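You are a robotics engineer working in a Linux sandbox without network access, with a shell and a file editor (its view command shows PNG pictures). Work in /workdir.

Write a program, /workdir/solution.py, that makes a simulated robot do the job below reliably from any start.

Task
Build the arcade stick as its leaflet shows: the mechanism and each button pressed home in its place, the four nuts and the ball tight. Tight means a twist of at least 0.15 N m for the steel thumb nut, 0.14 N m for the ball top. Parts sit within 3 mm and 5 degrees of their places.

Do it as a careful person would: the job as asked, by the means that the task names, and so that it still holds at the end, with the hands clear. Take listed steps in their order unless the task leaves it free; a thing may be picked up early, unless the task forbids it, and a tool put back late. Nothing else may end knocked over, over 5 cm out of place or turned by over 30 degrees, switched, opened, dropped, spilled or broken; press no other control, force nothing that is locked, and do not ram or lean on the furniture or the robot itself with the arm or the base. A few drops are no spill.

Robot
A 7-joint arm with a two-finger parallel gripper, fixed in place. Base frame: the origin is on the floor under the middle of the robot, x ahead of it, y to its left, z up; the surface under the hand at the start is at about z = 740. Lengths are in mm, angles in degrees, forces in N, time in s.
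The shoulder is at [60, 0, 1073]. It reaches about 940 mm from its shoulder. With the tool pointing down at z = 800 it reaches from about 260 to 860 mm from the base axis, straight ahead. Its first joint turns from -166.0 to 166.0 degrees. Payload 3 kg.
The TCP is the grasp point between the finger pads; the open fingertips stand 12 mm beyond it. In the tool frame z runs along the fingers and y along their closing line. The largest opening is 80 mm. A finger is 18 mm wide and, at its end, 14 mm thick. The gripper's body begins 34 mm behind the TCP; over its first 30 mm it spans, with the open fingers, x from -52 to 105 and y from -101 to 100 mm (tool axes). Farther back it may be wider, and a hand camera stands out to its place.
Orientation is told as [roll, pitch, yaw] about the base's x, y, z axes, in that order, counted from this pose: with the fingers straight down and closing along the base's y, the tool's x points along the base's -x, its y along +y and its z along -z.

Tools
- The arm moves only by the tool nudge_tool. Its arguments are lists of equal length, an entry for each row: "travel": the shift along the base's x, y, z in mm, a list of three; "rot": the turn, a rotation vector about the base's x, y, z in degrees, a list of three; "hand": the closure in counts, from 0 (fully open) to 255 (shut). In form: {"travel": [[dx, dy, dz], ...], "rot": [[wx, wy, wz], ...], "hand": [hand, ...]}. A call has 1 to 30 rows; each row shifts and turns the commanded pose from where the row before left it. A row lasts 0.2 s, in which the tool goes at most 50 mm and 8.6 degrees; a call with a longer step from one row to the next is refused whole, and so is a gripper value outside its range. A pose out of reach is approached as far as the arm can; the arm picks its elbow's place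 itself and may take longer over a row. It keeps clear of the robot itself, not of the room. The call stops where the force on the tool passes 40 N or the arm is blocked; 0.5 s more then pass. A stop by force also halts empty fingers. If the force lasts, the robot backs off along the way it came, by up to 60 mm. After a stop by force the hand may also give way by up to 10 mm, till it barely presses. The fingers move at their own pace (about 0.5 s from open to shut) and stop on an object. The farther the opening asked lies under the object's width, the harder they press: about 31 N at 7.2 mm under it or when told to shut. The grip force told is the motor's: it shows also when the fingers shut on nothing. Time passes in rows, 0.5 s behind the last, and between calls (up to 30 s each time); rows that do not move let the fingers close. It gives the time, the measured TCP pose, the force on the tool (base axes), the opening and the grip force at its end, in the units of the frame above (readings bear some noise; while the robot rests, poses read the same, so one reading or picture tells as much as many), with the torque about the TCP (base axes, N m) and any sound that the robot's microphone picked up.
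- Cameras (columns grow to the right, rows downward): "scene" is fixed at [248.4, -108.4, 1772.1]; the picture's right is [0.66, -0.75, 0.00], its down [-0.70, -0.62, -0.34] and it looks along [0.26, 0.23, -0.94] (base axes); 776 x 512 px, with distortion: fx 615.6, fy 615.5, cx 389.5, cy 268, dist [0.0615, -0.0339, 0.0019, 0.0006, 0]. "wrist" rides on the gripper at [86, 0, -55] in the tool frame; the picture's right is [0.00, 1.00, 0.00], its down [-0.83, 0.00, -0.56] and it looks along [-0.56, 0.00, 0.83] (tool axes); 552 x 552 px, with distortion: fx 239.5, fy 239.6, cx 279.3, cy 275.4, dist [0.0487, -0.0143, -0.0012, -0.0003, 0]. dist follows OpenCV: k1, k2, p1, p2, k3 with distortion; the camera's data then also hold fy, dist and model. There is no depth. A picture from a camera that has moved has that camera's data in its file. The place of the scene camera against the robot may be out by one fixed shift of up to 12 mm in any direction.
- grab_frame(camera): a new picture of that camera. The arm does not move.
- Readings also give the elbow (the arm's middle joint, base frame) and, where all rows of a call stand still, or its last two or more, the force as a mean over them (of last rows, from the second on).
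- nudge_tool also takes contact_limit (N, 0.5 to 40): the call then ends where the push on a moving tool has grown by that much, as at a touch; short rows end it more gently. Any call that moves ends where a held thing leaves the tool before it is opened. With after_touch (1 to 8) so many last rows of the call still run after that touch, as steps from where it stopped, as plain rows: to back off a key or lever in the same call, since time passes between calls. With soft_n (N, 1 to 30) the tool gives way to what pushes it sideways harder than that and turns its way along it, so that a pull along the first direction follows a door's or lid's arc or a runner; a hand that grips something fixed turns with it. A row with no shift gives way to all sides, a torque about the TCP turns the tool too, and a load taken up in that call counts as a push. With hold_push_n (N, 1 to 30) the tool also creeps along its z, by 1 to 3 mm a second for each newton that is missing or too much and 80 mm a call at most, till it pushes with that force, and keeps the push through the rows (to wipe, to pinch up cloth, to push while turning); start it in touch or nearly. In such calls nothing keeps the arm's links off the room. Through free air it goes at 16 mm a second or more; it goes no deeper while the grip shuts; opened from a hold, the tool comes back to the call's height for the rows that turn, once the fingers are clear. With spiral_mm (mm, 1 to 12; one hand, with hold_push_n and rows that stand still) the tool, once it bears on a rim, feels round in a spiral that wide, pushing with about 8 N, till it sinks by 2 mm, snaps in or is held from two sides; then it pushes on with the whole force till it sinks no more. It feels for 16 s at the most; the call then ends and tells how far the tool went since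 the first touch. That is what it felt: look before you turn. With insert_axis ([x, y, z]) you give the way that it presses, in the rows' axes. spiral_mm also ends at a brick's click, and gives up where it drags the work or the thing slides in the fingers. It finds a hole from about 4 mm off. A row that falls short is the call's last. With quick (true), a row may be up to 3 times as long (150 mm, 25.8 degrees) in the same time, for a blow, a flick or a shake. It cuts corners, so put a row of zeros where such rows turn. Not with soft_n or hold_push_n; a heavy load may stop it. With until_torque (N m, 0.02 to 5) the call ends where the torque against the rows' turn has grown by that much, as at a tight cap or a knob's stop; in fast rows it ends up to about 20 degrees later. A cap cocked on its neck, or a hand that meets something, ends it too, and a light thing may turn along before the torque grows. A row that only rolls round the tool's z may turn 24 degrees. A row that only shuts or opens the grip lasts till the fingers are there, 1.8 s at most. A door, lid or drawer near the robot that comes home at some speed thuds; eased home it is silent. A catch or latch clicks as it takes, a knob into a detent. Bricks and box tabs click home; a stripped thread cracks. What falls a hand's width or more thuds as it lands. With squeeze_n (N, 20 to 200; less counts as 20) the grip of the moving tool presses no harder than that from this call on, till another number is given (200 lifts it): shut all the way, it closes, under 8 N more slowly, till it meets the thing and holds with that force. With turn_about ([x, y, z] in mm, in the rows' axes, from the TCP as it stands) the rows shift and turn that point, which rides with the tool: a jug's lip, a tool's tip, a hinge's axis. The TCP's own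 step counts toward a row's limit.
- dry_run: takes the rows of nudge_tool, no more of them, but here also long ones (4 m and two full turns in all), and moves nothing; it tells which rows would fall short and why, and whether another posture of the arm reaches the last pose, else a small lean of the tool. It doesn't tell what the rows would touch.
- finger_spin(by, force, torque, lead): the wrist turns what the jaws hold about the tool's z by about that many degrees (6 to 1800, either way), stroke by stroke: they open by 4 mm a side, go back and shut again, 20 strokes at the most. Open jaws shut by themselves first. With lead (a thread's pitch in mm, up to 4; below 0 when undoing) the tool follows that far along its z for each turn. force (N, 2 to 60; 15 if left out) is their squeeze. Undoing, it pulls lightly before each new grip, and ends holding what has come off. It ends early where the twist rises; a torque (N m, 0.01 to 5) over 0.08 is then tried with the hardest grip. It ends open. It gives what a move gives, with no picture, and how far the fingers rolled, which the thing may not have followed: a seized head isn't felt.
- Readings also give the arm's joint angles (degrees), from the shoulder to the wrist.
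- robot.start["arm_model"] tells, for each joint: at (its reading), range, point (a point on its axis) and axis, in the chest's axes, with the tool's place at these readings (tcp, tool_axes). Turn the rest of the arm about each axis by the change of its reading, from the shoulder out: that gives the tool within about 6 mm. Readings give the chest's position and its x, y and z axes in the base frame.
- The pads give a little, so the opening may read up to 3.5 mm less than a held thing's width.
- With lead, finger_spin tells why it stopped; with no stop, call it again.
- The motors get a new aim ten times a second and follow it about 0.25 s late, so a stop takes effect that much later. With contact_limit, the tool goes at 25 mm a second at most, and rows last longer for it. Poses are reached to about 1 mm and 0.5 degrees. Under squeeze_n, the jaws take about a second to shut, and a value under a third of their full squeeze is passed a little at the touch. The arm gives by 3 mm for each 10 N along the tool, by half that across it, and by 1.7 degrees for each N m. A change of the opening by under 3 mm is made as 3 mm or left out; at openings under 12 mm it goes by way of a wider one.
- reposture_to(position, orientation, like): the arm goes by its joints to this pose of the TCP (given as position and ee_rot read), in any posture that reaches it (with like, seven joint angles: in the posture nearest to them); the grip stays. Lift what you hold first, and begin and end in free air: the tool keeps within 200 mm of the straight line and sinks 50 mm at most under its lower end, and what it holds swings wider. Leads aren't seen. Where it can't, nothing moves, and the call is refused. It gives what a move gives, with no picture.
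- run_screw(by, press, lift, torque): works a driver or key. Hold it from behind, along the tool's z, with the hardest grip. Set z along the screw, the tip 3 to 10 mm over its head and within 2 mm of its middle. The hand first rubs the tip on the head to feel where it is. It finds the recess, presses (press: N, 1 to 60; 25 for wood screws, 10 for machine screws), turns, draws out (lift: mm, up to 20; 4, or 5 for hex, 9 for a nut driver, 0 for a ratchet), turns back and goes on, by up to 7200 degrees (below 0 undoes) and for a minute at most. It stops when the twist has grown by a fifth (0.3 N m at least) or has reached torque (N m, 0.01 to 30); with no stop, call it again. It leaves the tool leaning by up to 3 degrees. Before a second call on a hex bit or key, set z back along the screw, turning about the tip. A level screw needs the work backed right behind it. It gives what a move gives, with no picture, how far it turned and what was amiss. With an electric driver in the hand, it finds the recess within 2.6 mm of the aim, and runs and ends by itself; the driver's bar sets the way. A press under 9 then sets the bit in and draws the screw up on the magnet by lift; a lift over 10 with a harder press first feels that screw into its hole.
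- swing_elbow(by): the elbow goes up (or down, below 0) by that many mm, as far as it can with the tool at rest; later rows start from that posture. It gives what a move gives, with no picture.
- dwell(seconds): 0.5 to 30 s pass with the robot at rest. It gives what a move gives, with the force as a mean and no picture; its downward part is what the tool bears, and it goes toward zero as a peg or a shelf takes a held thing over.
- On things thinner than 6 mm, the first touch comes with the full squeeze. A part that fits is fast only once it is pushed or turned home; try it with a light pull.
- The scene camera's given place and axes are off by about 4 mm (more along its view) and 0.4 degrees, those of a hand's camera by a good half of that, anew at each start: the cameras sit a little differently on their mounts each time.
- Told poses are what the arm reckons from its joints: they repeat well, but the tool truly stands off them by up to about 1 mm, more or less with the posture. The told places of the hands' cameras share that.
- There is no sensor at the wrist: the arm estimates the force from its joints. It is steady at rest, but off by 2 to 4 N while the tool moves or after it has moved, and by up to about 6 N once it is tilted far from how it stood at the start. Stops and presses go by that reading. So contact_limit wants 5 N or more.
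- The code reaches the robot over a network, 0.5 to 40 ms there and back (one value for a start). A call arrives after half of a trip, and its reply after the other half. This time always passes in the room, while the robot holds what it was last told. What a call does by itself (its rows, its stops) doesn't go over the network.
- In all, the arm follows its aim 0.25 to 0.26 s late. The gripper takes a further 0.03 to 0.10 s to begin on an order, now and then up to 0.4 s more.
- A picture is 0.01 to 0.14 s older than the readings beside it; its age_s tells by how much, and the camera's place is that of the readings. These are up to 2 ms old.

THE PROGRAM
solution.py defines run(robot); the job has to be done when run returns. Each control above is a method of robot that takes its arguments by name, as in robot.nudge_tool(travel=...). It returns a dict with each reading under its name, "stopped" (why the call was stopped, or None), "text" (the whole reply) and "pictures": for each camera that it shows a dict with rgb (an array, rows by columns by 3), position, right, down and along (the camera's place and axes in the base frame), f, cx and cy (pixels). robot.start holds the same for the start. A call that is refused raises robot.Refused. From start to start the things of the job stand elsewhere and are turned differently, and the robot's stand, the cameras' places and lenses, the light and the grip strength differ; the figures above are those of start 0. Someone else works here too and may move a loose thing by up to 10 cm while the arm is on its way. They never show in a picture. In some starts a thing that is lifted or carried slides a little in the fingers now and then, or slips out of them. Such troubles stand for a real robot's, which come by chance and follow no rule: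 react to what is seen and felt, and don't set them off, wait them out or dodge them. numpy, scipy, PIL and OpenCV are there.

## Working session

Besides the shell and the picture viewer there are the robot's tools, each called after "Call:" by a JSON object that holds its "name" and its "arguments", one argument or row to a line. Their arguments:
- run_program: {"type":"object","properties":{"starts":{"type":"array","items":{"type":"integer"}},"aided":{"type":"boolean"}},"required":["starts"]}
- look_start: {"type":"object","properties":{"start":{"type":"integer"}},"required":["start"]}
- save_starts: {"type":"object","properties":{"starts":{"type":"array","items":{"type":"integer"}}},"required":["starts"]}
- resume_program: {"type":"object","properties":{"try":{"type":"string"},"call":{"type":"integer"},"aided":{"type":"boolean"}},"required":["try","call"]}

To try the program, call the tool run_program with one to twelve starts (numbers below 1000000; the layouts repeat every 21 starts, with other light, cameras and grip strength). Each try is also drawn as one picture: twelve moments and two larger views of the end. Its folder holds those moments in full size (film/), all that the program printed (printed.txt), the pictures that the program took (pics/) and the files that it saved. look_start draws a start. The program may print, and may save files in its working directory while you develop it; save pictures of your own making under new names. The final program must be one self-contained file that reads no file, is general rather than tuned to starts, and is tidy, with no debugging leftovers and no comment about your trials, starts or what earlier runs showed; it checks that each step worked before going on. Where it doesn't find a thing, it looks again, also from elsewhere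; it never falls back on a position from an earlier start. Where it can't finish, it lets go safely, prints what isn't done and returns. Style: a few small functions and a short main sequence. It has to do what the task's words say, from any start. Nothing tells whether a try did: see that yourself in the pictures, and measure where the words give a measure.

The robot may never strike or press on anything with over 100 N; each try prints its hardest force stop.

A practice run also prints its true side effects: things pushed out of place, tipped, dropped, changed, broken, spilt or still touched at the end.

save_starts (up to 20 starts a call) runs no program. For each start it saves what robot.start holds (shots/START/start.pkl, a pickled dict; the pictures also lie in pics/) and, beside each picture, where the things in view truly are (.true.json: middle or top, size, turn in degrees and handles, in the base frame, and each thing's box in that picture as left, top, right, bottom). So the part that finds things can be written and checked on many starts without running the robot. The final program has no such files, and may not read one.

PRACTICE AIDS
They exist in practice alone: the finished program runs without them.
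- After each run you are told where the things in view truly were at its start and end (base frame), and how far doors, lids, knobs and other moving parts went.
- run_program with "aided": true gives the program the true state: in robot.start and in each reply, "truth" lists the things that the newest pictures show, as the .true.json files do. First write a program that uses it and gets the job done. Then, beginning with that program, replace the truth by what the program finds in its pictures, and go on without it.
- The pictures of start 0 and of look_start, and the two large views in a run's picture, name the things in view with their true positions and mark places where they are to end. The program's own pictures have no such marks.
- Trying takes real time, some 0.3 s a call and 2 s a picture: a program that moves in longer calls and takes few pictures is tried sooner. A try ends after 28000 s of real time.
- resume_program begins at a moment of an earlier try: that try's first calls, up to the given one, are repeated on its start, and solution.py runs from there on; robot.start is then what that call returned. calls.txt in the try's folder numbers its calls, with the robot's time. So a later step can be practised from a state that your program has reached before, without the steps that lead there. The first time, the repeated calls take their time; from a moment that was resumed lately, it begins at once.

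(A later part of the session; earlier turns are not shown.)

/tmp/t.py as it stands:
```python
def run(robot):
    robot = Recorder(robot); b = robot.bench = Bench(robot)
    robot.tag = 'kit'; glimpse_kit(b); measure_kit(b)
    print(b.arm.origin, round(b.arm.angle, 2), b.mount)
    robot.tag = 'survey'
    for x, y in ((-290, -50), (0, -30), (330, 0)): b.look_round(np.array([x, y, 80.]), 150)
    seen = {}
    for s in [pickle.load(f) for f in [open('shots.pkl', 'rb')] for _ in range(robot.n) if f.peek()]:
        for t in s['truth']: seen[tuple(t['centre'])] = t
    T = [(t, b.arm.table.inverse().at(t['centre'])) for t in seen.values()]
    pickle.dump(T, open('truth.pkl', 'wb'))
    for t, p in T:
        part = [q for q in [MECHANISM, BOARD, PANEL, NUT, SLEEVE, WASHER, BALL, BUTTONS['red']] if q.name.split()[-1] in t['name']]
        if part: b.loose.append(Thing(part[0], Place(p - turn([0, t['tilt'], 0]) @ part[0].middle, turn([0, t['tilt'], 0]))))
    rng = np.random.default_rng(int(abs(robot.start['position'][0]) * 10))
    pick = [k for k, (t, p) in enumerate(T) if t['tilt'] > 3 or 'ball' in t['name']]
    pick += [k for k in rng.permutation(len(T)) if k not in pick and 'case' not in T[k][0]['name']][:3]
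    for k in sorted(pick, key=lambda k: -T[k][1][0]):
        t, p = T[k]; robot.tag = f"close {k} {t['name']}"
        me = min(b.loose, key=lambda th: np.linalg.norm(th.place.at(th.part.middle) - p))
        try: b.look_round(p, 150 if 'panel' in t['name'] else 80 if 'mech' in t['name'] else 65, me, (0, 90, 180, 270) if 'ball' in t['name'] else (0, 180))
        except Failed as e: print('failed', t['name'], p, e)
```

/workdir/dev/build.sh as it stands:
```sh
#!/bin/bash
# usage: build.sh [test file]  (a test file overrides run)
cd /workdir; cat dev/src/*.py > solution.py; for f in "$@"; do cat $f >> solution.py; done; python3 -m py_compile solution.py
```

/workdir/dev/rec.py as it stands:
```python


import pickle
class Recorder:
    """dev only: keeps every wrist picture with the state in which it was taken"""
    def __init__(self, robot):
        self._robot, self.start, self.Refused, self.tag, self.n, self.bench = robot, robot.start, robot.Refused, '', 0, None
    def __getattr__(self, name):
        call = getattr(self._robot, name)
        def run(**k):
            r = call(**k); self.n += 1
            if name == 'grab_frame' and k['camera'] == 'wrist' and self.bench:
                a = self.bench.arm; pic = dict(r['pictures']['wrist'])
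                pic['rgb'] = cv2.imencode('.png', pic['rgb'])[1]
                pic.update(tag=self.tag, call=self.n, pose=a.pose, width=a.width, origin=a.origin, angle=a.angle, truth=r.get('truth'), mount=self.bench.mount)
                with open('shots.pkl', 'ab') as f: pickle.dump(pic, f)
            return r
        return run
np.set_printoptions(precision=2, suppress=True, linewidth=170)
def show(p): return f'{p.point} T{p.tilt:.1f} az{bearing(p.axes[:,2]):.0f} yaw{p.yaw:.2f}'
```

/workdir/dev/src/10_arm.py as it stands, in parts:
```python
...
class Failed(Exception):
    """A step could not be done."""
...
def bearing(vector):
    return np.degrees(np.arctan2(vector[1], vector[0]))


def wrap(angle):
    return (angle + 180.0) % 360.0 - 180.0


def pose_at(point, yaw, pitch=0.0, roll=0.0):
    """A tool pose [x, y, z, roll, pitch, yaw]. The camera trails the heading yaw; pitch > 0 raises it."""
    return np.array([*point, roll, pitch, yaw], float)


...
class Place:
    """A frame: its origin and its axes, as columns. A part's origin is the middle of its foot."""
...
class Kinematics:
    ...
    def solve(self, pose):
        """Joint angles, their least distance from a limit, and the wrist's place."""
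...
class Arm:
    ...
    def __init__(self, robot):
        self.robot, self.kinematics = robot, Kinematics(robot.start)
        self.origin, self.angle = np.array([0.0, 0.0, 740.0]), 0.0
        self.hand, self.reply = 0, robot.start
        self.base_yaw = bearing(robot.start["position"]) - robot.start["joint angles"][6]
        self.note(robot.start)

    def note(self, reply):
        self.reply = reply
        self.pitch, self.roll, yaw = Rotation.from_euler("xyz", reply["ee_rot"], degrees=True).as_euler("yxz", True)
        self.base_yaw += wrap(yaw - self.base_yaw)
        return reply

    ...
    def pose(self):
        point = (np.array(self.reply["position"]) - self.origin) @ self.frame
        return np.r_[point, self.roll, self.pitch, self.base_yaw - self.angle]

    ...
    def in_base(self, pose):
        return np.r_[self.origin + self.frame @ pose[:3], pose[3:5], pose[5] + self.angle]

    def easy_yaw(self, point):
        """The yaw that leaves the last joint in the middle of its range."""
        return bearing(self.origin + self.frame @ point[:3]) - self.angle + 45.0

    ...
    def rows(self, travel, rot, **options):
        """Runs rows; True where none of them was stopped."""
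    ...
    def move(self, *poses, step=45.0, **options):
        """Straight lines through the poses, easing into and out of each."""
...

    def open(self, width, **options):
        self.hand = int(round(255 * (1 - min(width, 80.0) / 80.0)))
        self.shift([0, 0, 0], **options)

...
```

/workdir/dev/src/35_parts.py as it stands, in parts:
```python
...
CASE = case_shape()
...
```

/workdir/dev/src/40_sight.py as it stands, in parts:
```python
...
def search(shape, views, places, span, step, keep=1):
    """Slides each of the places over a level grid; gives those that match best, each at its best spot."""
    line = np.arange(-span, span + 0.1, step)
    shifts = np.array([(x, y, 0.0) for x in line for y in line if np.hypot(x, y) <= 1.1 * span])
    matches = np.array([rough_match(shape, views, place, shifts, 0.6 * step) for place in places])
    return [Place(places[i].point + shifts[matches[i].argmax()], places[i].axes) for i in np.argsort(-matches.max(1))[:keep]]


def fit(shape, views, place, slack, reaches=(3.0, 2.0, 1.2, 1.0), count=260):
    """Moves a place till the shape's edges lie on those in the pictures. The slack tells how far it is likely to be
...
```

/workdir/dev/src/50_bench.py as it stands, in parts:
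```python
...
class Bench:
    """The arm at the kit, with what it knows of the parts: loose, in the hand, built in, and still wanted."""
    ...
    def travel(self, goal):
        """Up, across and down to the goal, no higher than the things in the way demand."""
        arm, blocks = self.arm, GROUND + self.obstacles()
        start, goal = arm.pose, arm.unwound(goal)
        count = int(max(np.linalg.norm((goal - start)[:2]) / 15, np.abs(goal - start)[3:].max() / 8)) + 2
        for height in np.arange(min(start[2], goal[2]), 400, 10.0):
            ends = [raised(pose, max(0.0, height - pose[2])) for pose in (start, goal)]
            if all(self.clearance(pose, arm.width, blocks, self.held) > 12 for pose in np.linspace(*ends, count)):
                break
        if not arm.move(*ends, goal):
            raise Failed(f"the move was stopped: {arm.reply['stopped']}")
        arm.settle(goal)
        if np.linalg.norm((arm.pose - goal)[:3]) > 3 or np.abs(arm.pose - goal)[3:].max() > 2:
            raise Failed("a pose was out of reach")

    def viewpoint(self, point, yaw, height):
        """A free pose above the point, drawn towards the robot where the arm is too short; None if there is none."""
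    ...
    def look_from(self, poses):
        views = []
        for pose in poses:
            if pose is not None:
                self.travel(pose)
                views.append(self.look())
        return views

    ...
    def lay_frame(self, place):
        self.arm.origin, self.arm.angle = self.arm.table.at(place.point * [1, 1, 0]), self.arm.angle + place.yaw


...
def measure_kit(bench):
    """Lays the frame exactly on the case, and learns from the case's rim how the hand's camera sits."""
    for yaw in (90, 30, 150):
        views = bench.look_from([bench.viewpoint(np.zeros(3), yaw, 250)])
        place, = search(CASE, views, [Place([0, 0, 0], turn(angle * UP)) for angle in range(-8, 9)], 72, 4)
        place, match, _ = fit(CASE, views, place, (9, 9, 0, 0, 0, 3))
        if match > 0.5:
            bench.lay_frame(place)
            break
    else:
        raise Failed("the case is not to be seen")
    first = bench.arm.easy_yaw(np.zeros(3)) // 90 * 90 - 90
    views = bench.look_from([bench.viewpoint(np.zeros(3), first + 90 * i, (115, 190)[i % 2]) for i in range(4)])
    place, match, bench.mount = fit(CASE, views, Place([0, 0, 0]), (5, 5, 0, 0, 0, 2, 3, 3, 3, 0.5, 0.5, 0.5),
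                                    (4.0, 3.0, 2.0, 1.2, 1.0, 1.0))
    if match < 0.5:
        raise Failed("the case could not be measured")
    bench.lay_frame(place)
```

View /tmp/v.png

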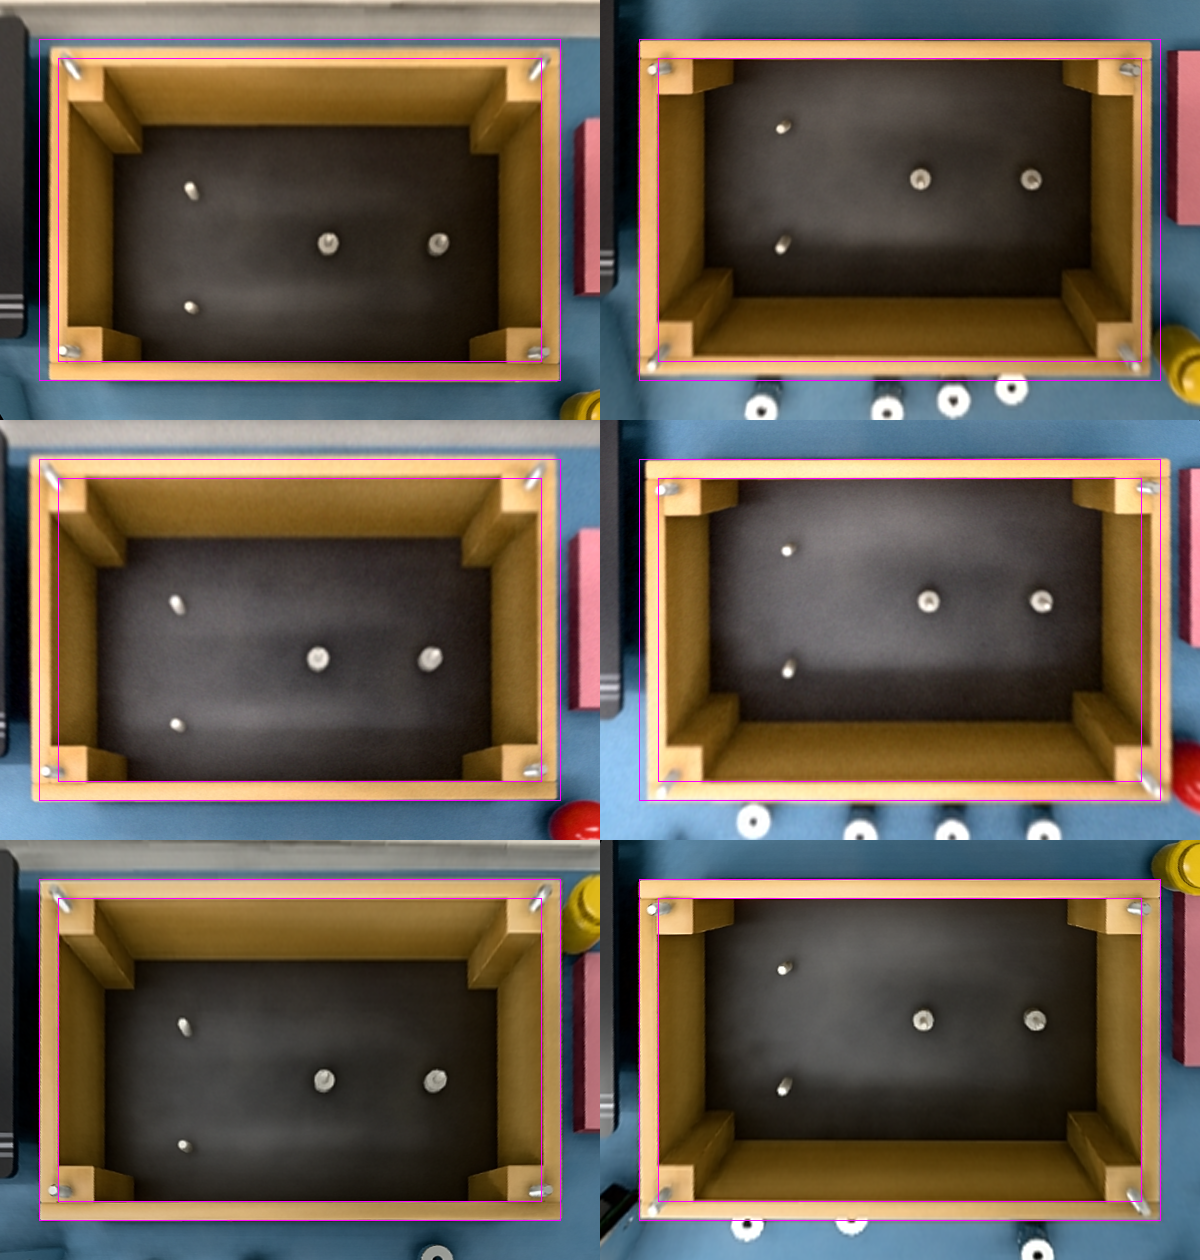

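```bash
cd /workdir && python3 - <<'E'
s=open('dev/src/50_bench.py').read()
a=s.index("    first = bench.arm.easy_yaw(np.zeros(3))")
s=s[:a]+'''    yaws = bench.arm.easy_yaw(np.zeros(3)) // 90 * 90 + np.array([-90, 0, 90, 180])
    views = bench.look_from([bench.viewpoint(np.zeros(3), yaw, 125 if yaw % 180 else 195) for yaw in yaws])
    seen = np.array([fit(CASE, [view], search(CASE, [view], [Place([0, 0, 0])], 18, 1.5)[0], (3, 3, 3, 0, 0, 1))[0].point
                     for view in views])
    middle = seen.mean(0) * [1, 1, 0]
    offset = np.mean([(middle - point) @ view.camera.axes for point, view in zip(seen, views)], axis=0)
    for view in views:
        view.camera = view.camera @ Place(offset)
    place, match, mount = fit(CASE, views, Place(middle), (5, 5, 0, 0, 0, 2, 3, 3, 3, 0.5, 0.5, 0.5),
                              (3.0, 2.0, 1.2, 1.0, 1.0))
    if match < 0.6:
        raise Failed("the case could not be measured")
    bench.mount = mount + np.r_[offset, 0, 0, 0]
    bench.lay_frame(place)
'''
s=s.replace('raise Failed("a pose was out of reach")','raise Failed(f"a pose was out of reach {arm.pose} {goal} {arm.reply[\'joint angles\']}")')
open('dev/src/50_bench.py','w').write(s)
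s=open('/tmp/t.py').read()
s=s.replace("print(b.arm.origin,","print(b.arm.reply['joint angles'], b.arm.origin,")
open('/tmp/t.py','w').write(s)
E
dev/build.sh dev/rec.py /tmp/t.py
```

```text
(no output)
```

Call:
{"name": "run_program", "arguments": {
  "starts": [11],
  "aided": true
}}

```text
start 11: the program crashed; ended at 63 s after 51 calls; force stops 0; side effects: none; picture: runs/016_start11/film.png
truly, at the start (base frame, mm): encoder board middle [64.0, 707.0, 769.0], turned -45.0 degrees; control panel middle [211.0, 803.0, 777.0], turned -45.0 degrees; shaft sleeve middle [770.0, 363.0, 771.0], turned 60.0 degrees; dust washer middle [509.0, 297.0, 764.0], turned -45.0 degrees; joystick mechanism middle [150.0, 625.0, 775.0], turned 150.0 degrees; ball top middle [431.0, 274.0, 767.0], turned -96.0 degrees; steel thumb nut middle [238.0, 526.0, 756.0], turned -45.0 degrees; steel thumb nut middle [292.0, 470.0, 756.0], turned -4.0 degrees; steel thumb nut middle [327.0, 447.0, 756.0], turned 145.0 degrees; steel thumb nut middle [358.0, 427.0, 756.0], turned 33.0 degrees; arcade button middle [623.0, 334.0, 770.0], turned -45.0 degrees; arcade button middle [765.0, 496.0, 757.0], turned -121.0 degrees; arcade button middle [715.0, 336.0, 770.0], turned -45.0 degrees; arcade button middle [578.0, 380.0, 770.0], turned -45.0 degrees; arcade button middle [557.0, 324.0, 768.0], turned -53.0 degrees; arcade button middle [447.0, 372.0, 768.0], turned 69.0 degrees
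truly, at the end (base frame, mm): encoder board middle [64.0, 707.0, 769.0], turned -45.0 degrees; control panel middle [211.0, 803.0, 777.0], turned -45.0 degrees; shaft sleeve middle [770.0, 363.0, 771.0], turned 60.0 degrees; dust washer middle [509.0, 297.0, 764.0], turned -45.0 degrees; joystick mechanism middle [150.0, 625.0, 775.0], turned 150.0 degrees; ball top middle [431.0, 274.0, 767.0], turned -96.0 degrees; steel thumb nut middle [238.0, 526.0, 756.0], turned -45.0 degrees; steel thumb nut middle [292.0, 470.0, 756.0], turned -4.0 degrees; steel thumb nut middle [327.0, 447.0, 756.0], turned 145.0 degrees; steel thumb nut middle [358.0, 427.0, 756.0], turned 33.0 degrees; arcade button middle [623.0, 334.0, 770.0], turned -45.0 degrees; arcade button middle [715.0, 336.0, 770.0], turned -45.0 degrees; arcade button middle [578.0, 380.0, 770.0], turned -45.0 degrees; arcade button middle [557.0, 324.0, 768.0], turned -53.0 degrees; arcade button middle [447.0, 372.0, 768.0], turned 69.0 degrees; start button middle [670.0, 381.0, 770.0], turned -45.0 degrees
[23.8, 42.6, 40.2, 99.8, -34.3, 50.7, -145.4] [399.11 569.41 740.  ] -45.14 [ 1.97  1.42 -3.58 -0.13  0.03  0.07]
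Traceback (most recent call last):
  File "solution.py", line 785, in run
    for x, y in ((-290, -50), (0, -30), (330, 0)): b.look_round(np.array([x, y, 80.]), 150)
                                                   ~~~~~~~~~~~~^^^^^^^^^^^^^^^^^^^^^^^^^^^^
  File "solution.py", line 715, in look_round
    return self.look_from(poses)
           ~~~~~~~~~~~~~~^^^^^^^
  File "solution.py", line 699, in look_from
    self.travel(pose)
    ~~~~~~~~~~~^^^^^^
  File "solution.py", line 681, in travel
    raise Failed(f"a pose was out of reach {arm.pose} {goal} {arm.reply['joint angles']}")
<run_path>.Failed: a pose was out of reach [-290.57  -49.59  229.6    -0.2     0.4   342.04] [-290.  -50.  230.    0.    0.   33.] [122.5, 82.2, -94.3, 66.6, 84.9, 97.0, 118.5]
```

```bash
cd /workdir && python3 - <<'E'
s=open('dev/src/10_arm.py').read()
s=s.replace('''        self.hand, self.reply = 0, robot.start
        self.base_yaw = bearing(robot.start["position"]) - robot.start["joint angles"][6]
''','''        self.hand = 0
''')
s=s.replace('''        self.base_yaw += wrap(yaw - self.base_yaw)
''','''        rough = bearing(reply["position"]) - reply["joint angles"][6]
        self.base_yaw = rough + wrap(yaw - rough)
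''')
s=s.replace('''    def open(self, width''','''    def lift_elbow(self):
        if abs(self.reply["joint angles"][2]) > 15 and abs(self.pitch) < 10:
            self.note(self.robot.swing_elbow(by=300))

    def open(self, width''')
open('dev/src/10_arm.py','w').write(s)
s=open('dev/src/50_bench.py').read()
s=s.replace('''            raise Failed(f"the move was stopped: {arm.reply['stopped']}")
''','''            raise Failed(f"the move was stopped: {arm.reply['stopped']}")
        arm.lift_elbow()
''')
open('dev/src/50_bench.py','w').write(s)
s=open('dev/rec.py').read()
s=s.replace("            if name == 'grab_frame' and","            if name == 'swing_elbow': print('swing', self.bench.arm.reply['joint angles'], r['joint angles'], r['stopped'])\n            if name == 'grab_frame' and")
open('dev/rec.py','w').write(s)
E
dev/build.sh dev/rec.py /tmp/t.py
```

```text
(no output)
```

Call:
{"name": "run_program", "arguments": {
  "starts": [11,19],
  "aided": true
}}

```text
start 11: the program ran to its end; ended at 169 s after 131 calls; force stops 0; side effects: none; picture: runs/017_start11/film.png
truly, at the start (base frame, mm): encoder board middle [64.0, 707.0, 769.0], turned -45.0 degrees; control panel middle [211.0, 803.0, 777.0], turned -45.0 degrees; shaft sleeve middle [770.0, 363.0, 771.0], turned 60.0 degrees; dust washer middle [509.0, 297.0, 764.0], turned -45.0 degrees; joystick mechanism middle [150.0, 625.0, 775.0], turned 150.0 degrees; ball top middle [431.0, 274.0, 767.0], turned -96.0 degrees; steel thumb nut middle [238.0, 526.0, 756.0], turned -45.0 degrees; steel thumb nut middle [292.0, 470.0, 756.0], turned -4.0 degrees; steel thumb nut middle [327.0, 447.0, 756.0], turned 145.0 degrees; steel thumb nut middle [358.0, 427.0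, 756.0], turned 33.0 degrees; arcade button middle [623.0, 334.0, 770.0], turned -45.0 degrees; arcade button middle [765.0, 496.0, 757.0], turned -121.0 degrees; arcade button middle [715.0, 336.0, 770.0], turned -45.0 degrees; arcade button middle [578.0, 380.0, 770.0], turned -45.0 degrees; arcade button middle [557.0, 324.0, 768.0], turned -53.0 degrees; arcade button middle [447.0, 372.0, 768.0], turned 69.0 degrees
truly, at the end (base frame, mm): encoder board middle [64.0, 707.0, 769.0], turned -45.0 degrees; control panel middle [211.0, 803.0, 777.0], turned -45.0 degrees; joystick mechanism middle [150.0, 625.0, 775.0], turned 150.0 degrees; steel thumb nut middle [238.0, 526.0, 756.0], turned -45.0 degrees; steel thumb nut middle [292.0, 470.0, 756.0], turned -4.0 degrees; steel thumb nut middle [327.0, 447.0, 756.0], turned 145.0 degrees; steel thumb nut middle [358.0, 427.0, 756.0], turned 33.0 degrees; arcade button middle [765.0, 496.0, 757.0], turned -121.0 degrees; arcade button middle [447.0, 372.0, 768.0], turned 69.0 degrees; plywood housing middle [400.0, 569.0, 782.0], turned -45.0 degrees; arcade stick kit board middle [378.0, 548.0, 757.0], turned -45.0 degrees; arcade stick leaflet middle [587.0, 756.0, 873.0], turned -45.0 degrees
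swing [33.3, 31.3, 29.5, 100.0, -18.3, 53.2, -64.5] [45.2, 28.8, 15.7, 100.3, -9.1, 51.8, -70.1] None
swing [33.8, 38.3, 28.6, 100.3, -23.9, 47.6, -151.2] [41.9, 36.0, 19.3, 100.8, -15.8, 45.9, -155.9] None
[41.9, 36.0, 19.3, 100.8, -15.9, 45.9, -155.8] [399.19 569.36 740.  ] -45.14 [ 2.    2.75 -3.22  0.09  0.02  0.04]
swing [93.4, 43.1, -16.3, 71.0, 11.9, 67.5, 88.7] [93.4, 43.1, -16.3, 71.0, 11.9, 67.5, 88.7] None
swing [84.7, 22.8, -27.3, 106.0, 12.7, 54.0, 86.5] [84.7, 22.8, -27.3, 106.0, 12.7, 54.0, 86.6] None
swing [66.7, 32.8, -42.9, 97.6, 25.0, 59.6, 77.7] [45.5, 26.4, -17.3, 98.5, 8.8, 56.4, 87.3] None
swing [41.6, 51.9, -19.6, 77.6, 19.1, 53.9, 82.7] [35.7, 50.6, -11.4, 77.8, 11.1, 52.8, 86.6] None
swing [19.0, 55.9, 25.7, 67.2, -24.2, 61.7, -106.9] [24.1, 54.1, 17.3, 67.8, -16.2, 60.2, -110.2] None
swing [8.1, 24.2, 23.9, 129.2, -19.6, 29.7, -133.2] [8.2, 24.2, 23.9, 129.1, -19.6, 29.8, -133.1] None
swing [57.7, 13.8, -19.4, 144.4, 11.7, 23.1, 85.8] [57.7, 13.8, -19.4, 144.4, 11.7, 23.1, 85.7] None
swing [9.3, 14.4, 24.6, 144.4, -15.0, 23.0, -165.6] [9.4, 14.4, 24.6, 144.4, -15.0, 23.0, -165.5] None
swing [60.5, 33.2, 22.5, 108.4, -18.1, 41.9, -73.2] [75.7, 30.9, 6.4, 109.1, -4.8, 40.3, -81.7] None
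swing [106.6, 34.2, -26.4, 108.2, 21.9, 42.6, 80.9] [99.6, 32.5, -18.8, 108.6, 15.3, 41.4, 85.2] None

start 19: the program ran to its end; ended at 155 s after 125 calls; force stops 0; side effects: none; picture: runs/017_start19/film.png
truly, at the start (base frame, mm): encoder board middle [445.0, 505.0, 769.0], turned -90.0 degrees; control panel middle [617.0, 468.0, 777.0], turned -90.0 degrees; shaft sleeve middle [699.0, -211.0, 771.0], turned -103.0 degrees; dust washer middle [470.0, -100.0, 764.0], turned -90.0 degrees; joystick mechanism middle [446.0, 341.0, 775.0], turned -172.0 degrees; ball top middle [561.0, -324.0, 757.0], turned 82.0 degrees; steel thumb nut middle [440.0, 254.0, 756.0], turned -90.0 degrees; steel thumb nut middle [440.0, 198.0, 756.0], turned -90.0 degrees; steel thumb nut middle [440.0, 142.0, 756.0], turned -90.0 degrees; steel thumb nut middle [440.0, 86.0, 756.0], turned -90.0 degrees; arcade button middle [577.0, -154.0, 770.0], turned -90.0 degrees; arcade button middle [713.0, 82.0, 768.0], turned 111.0 degrees; arcade button middle [643.0, -218.0, 770.0], turned -90.0 degrees; arcade button middle [577.0, -90.0, 770.0], turned -90.0 degrees; arcade button middle [526.0, -86.0, 768.0], turned -6.0 degrees; arcade button middle [419.0, 16.0, 768.0], turned 157.0 degrees
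truly, at the end (base frame, mm): encoder board middle [445.0, 505.0, 769.0], turned -90.0 degrees; control panel middle [617.0, 468.0, 777.0], turned -90.0 degrees; shaft sleeve middle [699.0, -211.0, 771.0], turned -103.0 degrees; dust washer middle [470.0, -100.0, 764.0], turned -90.0 degrees; joystick mechanism middle [446.0, 341.0, 775.0], turned -172.0 degrees; ball top middle [561.0, -324.0, 757.0], turned 82.0 degrees; steel thumb nut middle [440.0, 254.0, 756.0], turned -90.0 degrees; steel thumb nut middle [440.0, 198.0, 756.0], turned -90.0 degrees; steel thumb nut middle [440.0, 142.0, 756.0], turned -90.0 degrees; steel thumb nut middle [440.0, 86.0, 756.0], turned -90.0 degrees; arcade button middle [577.0, -154.0, 770.0], turned -90.0 degrees; arcade button middle [713.0, 82.0, 768.0], turned 111.0 degrees; arcade button middle [643.0, -218.0, 770.0], turned -90.0 degrees; arcade button middle [577.0, -90.0, 770.0], turned -90.0 degrees; arcade button middle [526.0, -86.0, 768.0], turned -6.0 degrees; arcade button middle [419.0, 16.0, 768.0], turned 157.0 degrees
swing [33.1, 5.9, -17.3, 124.2, 2.2, 50.1, 12.6] [33.2, 5.9, -17.3, 124.2, 2.2, 50.1, 12.7] None
swing [42.8, 12.1, -25.4, 126.2, 7.5, 43.0, 101.9] [42.8, 12.1, -25.4, 126.2, 7.5, 43.0, 101.8] None
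[6.3, 19.3, 11.1, 127.3, -6.5, 33.8, -158.0] [584.26 170.01 740.  ] -89.62 [ 1.55 -0.26  1.32  0.3   0.13  0.06]
swing [57.8, 25.3, -15.3, 100.0, 7.3, 55.3, 89.0] [57.8, 25.3, -15.2, 100.0, 7.3, 55.3, 89.0] None
swing [45.3, 3.7, -26.5, 130.4, 2.5, 46.4, 89.7] [45.3, 3.7, -26.5, 130.4, 2.5, 46.4, 90.2] None
swing [35.1, 3.5, -16.2, 130.5, 1.3, 46.2, -89.1] [35.1, 3.5, -16.2, 130.5, 1.3, 46.2, -89.0] None
swing [21.6, 9.6, -39.3, 125.0, 8.5, 47.6, -97.9] [21.7, 9.5, -39.3, 125.0, 8.5, 47.6, -97.9] None
swing [44.0, 16.0, -62.7, 124.5, 19.0, 49.5, 75.1] [37.6, 13.2, -55.7, 124.7, 14.8, 48.7, 78.0] None
swing [7.6, 39.6, -41.2, 114.3, 39.1, 41.2, 61.9] [-21.6, 30.7, -11.1, 116.5, 9.5, 33.9, 80.8] None
swing [-55.3, 32.5, 22.4, 116.0, -20.9, 35.5, -78.8] [-46.0, 30.9, 13.0, 116.5, -12.0, 34.1, -84.7] None
swing [-62.0, 34.4, 29.2, 115.4, -27.7, 37.4, -164.6] [-54.0, 32.3, 21.0, 115.9, -19.8, 35.6, -169.6] None
swing [-11.6, 30.9, 21.0, 101.6, -13.4, 50.0, -81.1] [-11.7, 30.9, 21.0, 101.6, -13.4, 50.0, -81.1] None
swing [3.8, 13.5, 27.5, 145.1, -14.8, 24.0, -75.7] [3.8, 13.5, 27.5, 145.1, -14.7, 24.0, -75.7] None
swing [10.4, 18.4, 29.6, 134.1, -17.9, 31.0, -72.9] [10.3, 18.4, 29.7, 134.1, -17.9, 30.9, -73.4] None
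swing [18.7, 41.0, 36.6, 106.2, -34.3, 44.4, -64.6] [30.6, 36.4, 23.4, 107.2, -21.4, 40.7, -72.3] None
```

```bash
cd /workdir && cat > /tmp/t2.py <<'E'
def run(robot):
    b = Bench(robot); a = b.arm; a.origin, a.angle = np.array([585., 170, 740]), -90.0
    J = lambda t: print(t, a.reply['t'], a.pose.round(1), a.reply['joint angles'])
    a.move(pose_at((0, 0, 200), 90)); J('start')
    for d, step in ((90, 22.5), (-180, 22.5), (90, 22.5), (90, 7.5), (-180, 7.5), (90, 7.5), (140, 20), (-140, 20)):
        n = int(abs(d) / step); a.rows(np.zeros((n, 3)), [[0, 0, d / n]] * n); J(f'roll {d} {step}')
    a.move(pose_at((350, -100, 200), 90)); J('right'); a.move(pose_at((-300, 0, 200), 90)); J('left'); a.move(pose_at((0, 0, 200), 90)); J('mid')
    for p in (pose_at((0, 0, 200), 90), pose_at((0, 0, 200), 190), pose_at((0, 0, 200), 10), pose_at((300, -100, 200), 190), pose_at((300, -100, 200), 140, 50)):
        q = a.in_base(p); like = a.kinematics.solve(q)[0]
        rpy = Rotation.from_euler('yxz', q[[4, 3, 5]], degrees=True).as_euler('xyz', degrees=True)
        a.note(robot.reposture_to(position=q[:3].tolist(), orientation=rpy.tolist(), like=like.tolist())); J(f'rep {like.round()}')
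E
dev/build.sh dev/rec.py /tmp/t2.py
```

```text
(no output)
```

Call:
{"name": "run_program", "arguments": {
  "starts": [19]
}}

```text
start 19: the program ran to its end; ended at 49 s after 17 calls; force stops 0; side effects: none; picture: runs/018_start19/film.png
truly, at the start (base frame, mm): encoder board middle [445.0, 505.0, 769.0], turned -90.0 degrees; control panel middle [617.0, 468.0, 777.0], turned -90.0 degrees; shaft sleeve middle [699.0, -211.0, 771.0], turned -103.0 degrees; dust washer middle [470.0, -100.0, 764.0], turned -90.0 degrees; joystick mechanism middle [446.0, 341.0, 775.0], turned -172.0 degrees; ball top middle [561.0, -324.0, 757.0], turned 82.0 degrees; steel thumb nut middle [440.0, 254.0, 756.0], turned -90.0 degrees; steel thumb nut middle [440.0, 198.0, 756.0], turned -90.0 degrees; steel thumb nut middle [440.0, 142.0, 756.0], turned -90.0 degrees; steel thumb nut middle [440.0, 86.0, 756.0], turned -90.0 degrees; arcade button middle [577.0, -154.0, 770.0], turned -90.0 degrees; arcade button middle [713.0, 82.0, 768.0], turned 111.0 degrees; arcade button middle [643.0, -218.0, 770.0], turned -90.0 degrees; arcade button middle [577.0, -90.0, 770.0], turned -90.0 degrees; arcade button middle [526.0, -86.0, 768.0], turned -6.0 degrees; arcade button middle [419.0, 16.0, 768.0], turned 157.0 degrees
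truly, at the end (base frame, mm): control panel middle [617.0, 468.0, 777.0], turned -90.0 degrees; shaft sleeve middle [699.0, -211.0, 771.0], turned -103.0 degrees; dust washer middle [470.0, -100.0, 764.0], turned -90.0 degrees; joystick mechanism middle [446.0, 341.0, 775.0], turned -172.0 degrees; ball top middle [561.0, -324.0, 757.0], turned 82.0 degrees; steel thumb nut middle [440.0, 254.0, 756.0], turned -90.0 degrees; steel thumb nut middle [440.0, 198.0, 756.0], turned -90.0 degrees; steel thumb nut middle [440.0, 142.0, 756.0], turned -90.0 degrees; steel thumb nut middle [440.0, 86.0, 756.0], turned -90.0 degrees; arcade button middle [577.0, -154.0, 770.0], turned -90.0 degrees; arcade button middle [643.0, -218.0, 770.0], turned -90.0 degrees; arcade button middle [577.0, -90.0, 770.0], turned -90.0 degrees; arcade button middle [526.0, -86.0, 768.0], turned -6.0 degrees; arcade button middle [419.0, 16.0, 768.0], turned 157.0 degrees; start button middle [522.0, -144.0, 763.0], turned -111.0 degrees; start button middle [577.0, -218.0, 770.0], turned -90.0 degrees
start 2.5 [ -0.1   0.4 200.3   0.1   0.1  90. ] [32.9, 11.1, -15.2, 125.6, 4.3, 43.9, 14.9]
roll 90 22.5 3.9 [  0.    0.4 199.9   0.    0.  180.6] [23.1, 10.7, -5.2, 125.7, 1.4, 43.6, -73.7]
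roll -180 22.5 6.1 [  0.    0.  200.4   0.1   0.   -0.2] [41.1, 11.5, -23.4, 125.8, 6.5, 43.7, 103.5]
roll 90 22.5 7.4 [  0.2  -0.  200.    0.2   0.1  90.4] [35.0, 11.1, -17.3, 125.7, 5.0, 43.8, 13.9]
roll 90 7.5 10.3 [ -0.6  -0.2 200.   -0.3  -0.1 180.2] [25.1, 10.6, -7.2, 126.0, 2.0, 43.1, -73.6]
roll -180 7.5 15.7 [ -0.6   0.  200.1   0.1  -0.2  -0.1] [43.2, 11.8, -25.5, 125.7, 7.0, 43.8, 103.3]
roll 90 7.5 18.6 [ -0.5  -0.2 199.7   0.1   0.   90.2] [32.6, 11.0, -14.8, 125.8, 4.2, 43.6, 14.8]
roll 140 20 20.7 [ -0.1  -0.3 199.8   0.1  -0.1 230.3] [17.7, 10.7, 0.3, 125.7, 0.0, 43.7, -122.3]
roll -140 20 22.6 [ -0.4  -0.3 199.9  -0.1   0.1  89.6] [32.2, 11.0, -14.4, 125.7, 3.9, 43.8, 15.7]
right 25.3 [ 349.6 -100.1  200.4    0.2    0.    90.3] [9.7, -3.4, -32.8, 143.6, -2.6, 39.3, -21.3]
left 29.4 [-300.1    0.1  200.2    0.     0.    90.3] [46.1, 35.1, -5.3, 87.6, 3.6, 57.4, 39.5]
mid 31.7 [  0.    0.8 199.9   0.2  -0.1  89.9] [29.6, 11.0, -11.8, 125.7, 3.4, 43.5, 15.6]
rep [ 18.  11.  -0. 126.  -0.  44.  18.] 32.9 [ -0.2   0.  200.    0.   -0.1  89.9] [17.9, 10.6, 0.0, 125.9, 0.0, 43.5, 18.1]
rep [ 18.  11.  -0. 126.  -0.  44. -82.] 35.9 [  0.2  -0.  199.8   0.2   0.1 189.9] [13.3, 10.8, 4.7, 125.6, -1.3, 43.9, -81.0]
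rep [ 18.  11.  -0. 126.  -0.  44.  98.] 40.9 [  0.3   0.3 200.1   0.2  -0.1  10.1] [19.2, 10.6, -1.3, 125.9, 0.2, 43.4, 97.7]
rep [ -17.   -6.   -0.  147.   -0.   39. -117.] 46.6 [ 299.9 -100.   200.     0.    -0.1  189.7] [-15.8, -5.5, -1.2, 146.8, 0.0, 38.7, -116.8]
rep [-11.  12.  10. 127. -39.  81. -31.] 49.4 [300.  -99.7 200.2  -0.1  49.9 140.1] [-10.4, 12.0, 8.7, 126.7, -39.1, 81.0, -30.7]
```

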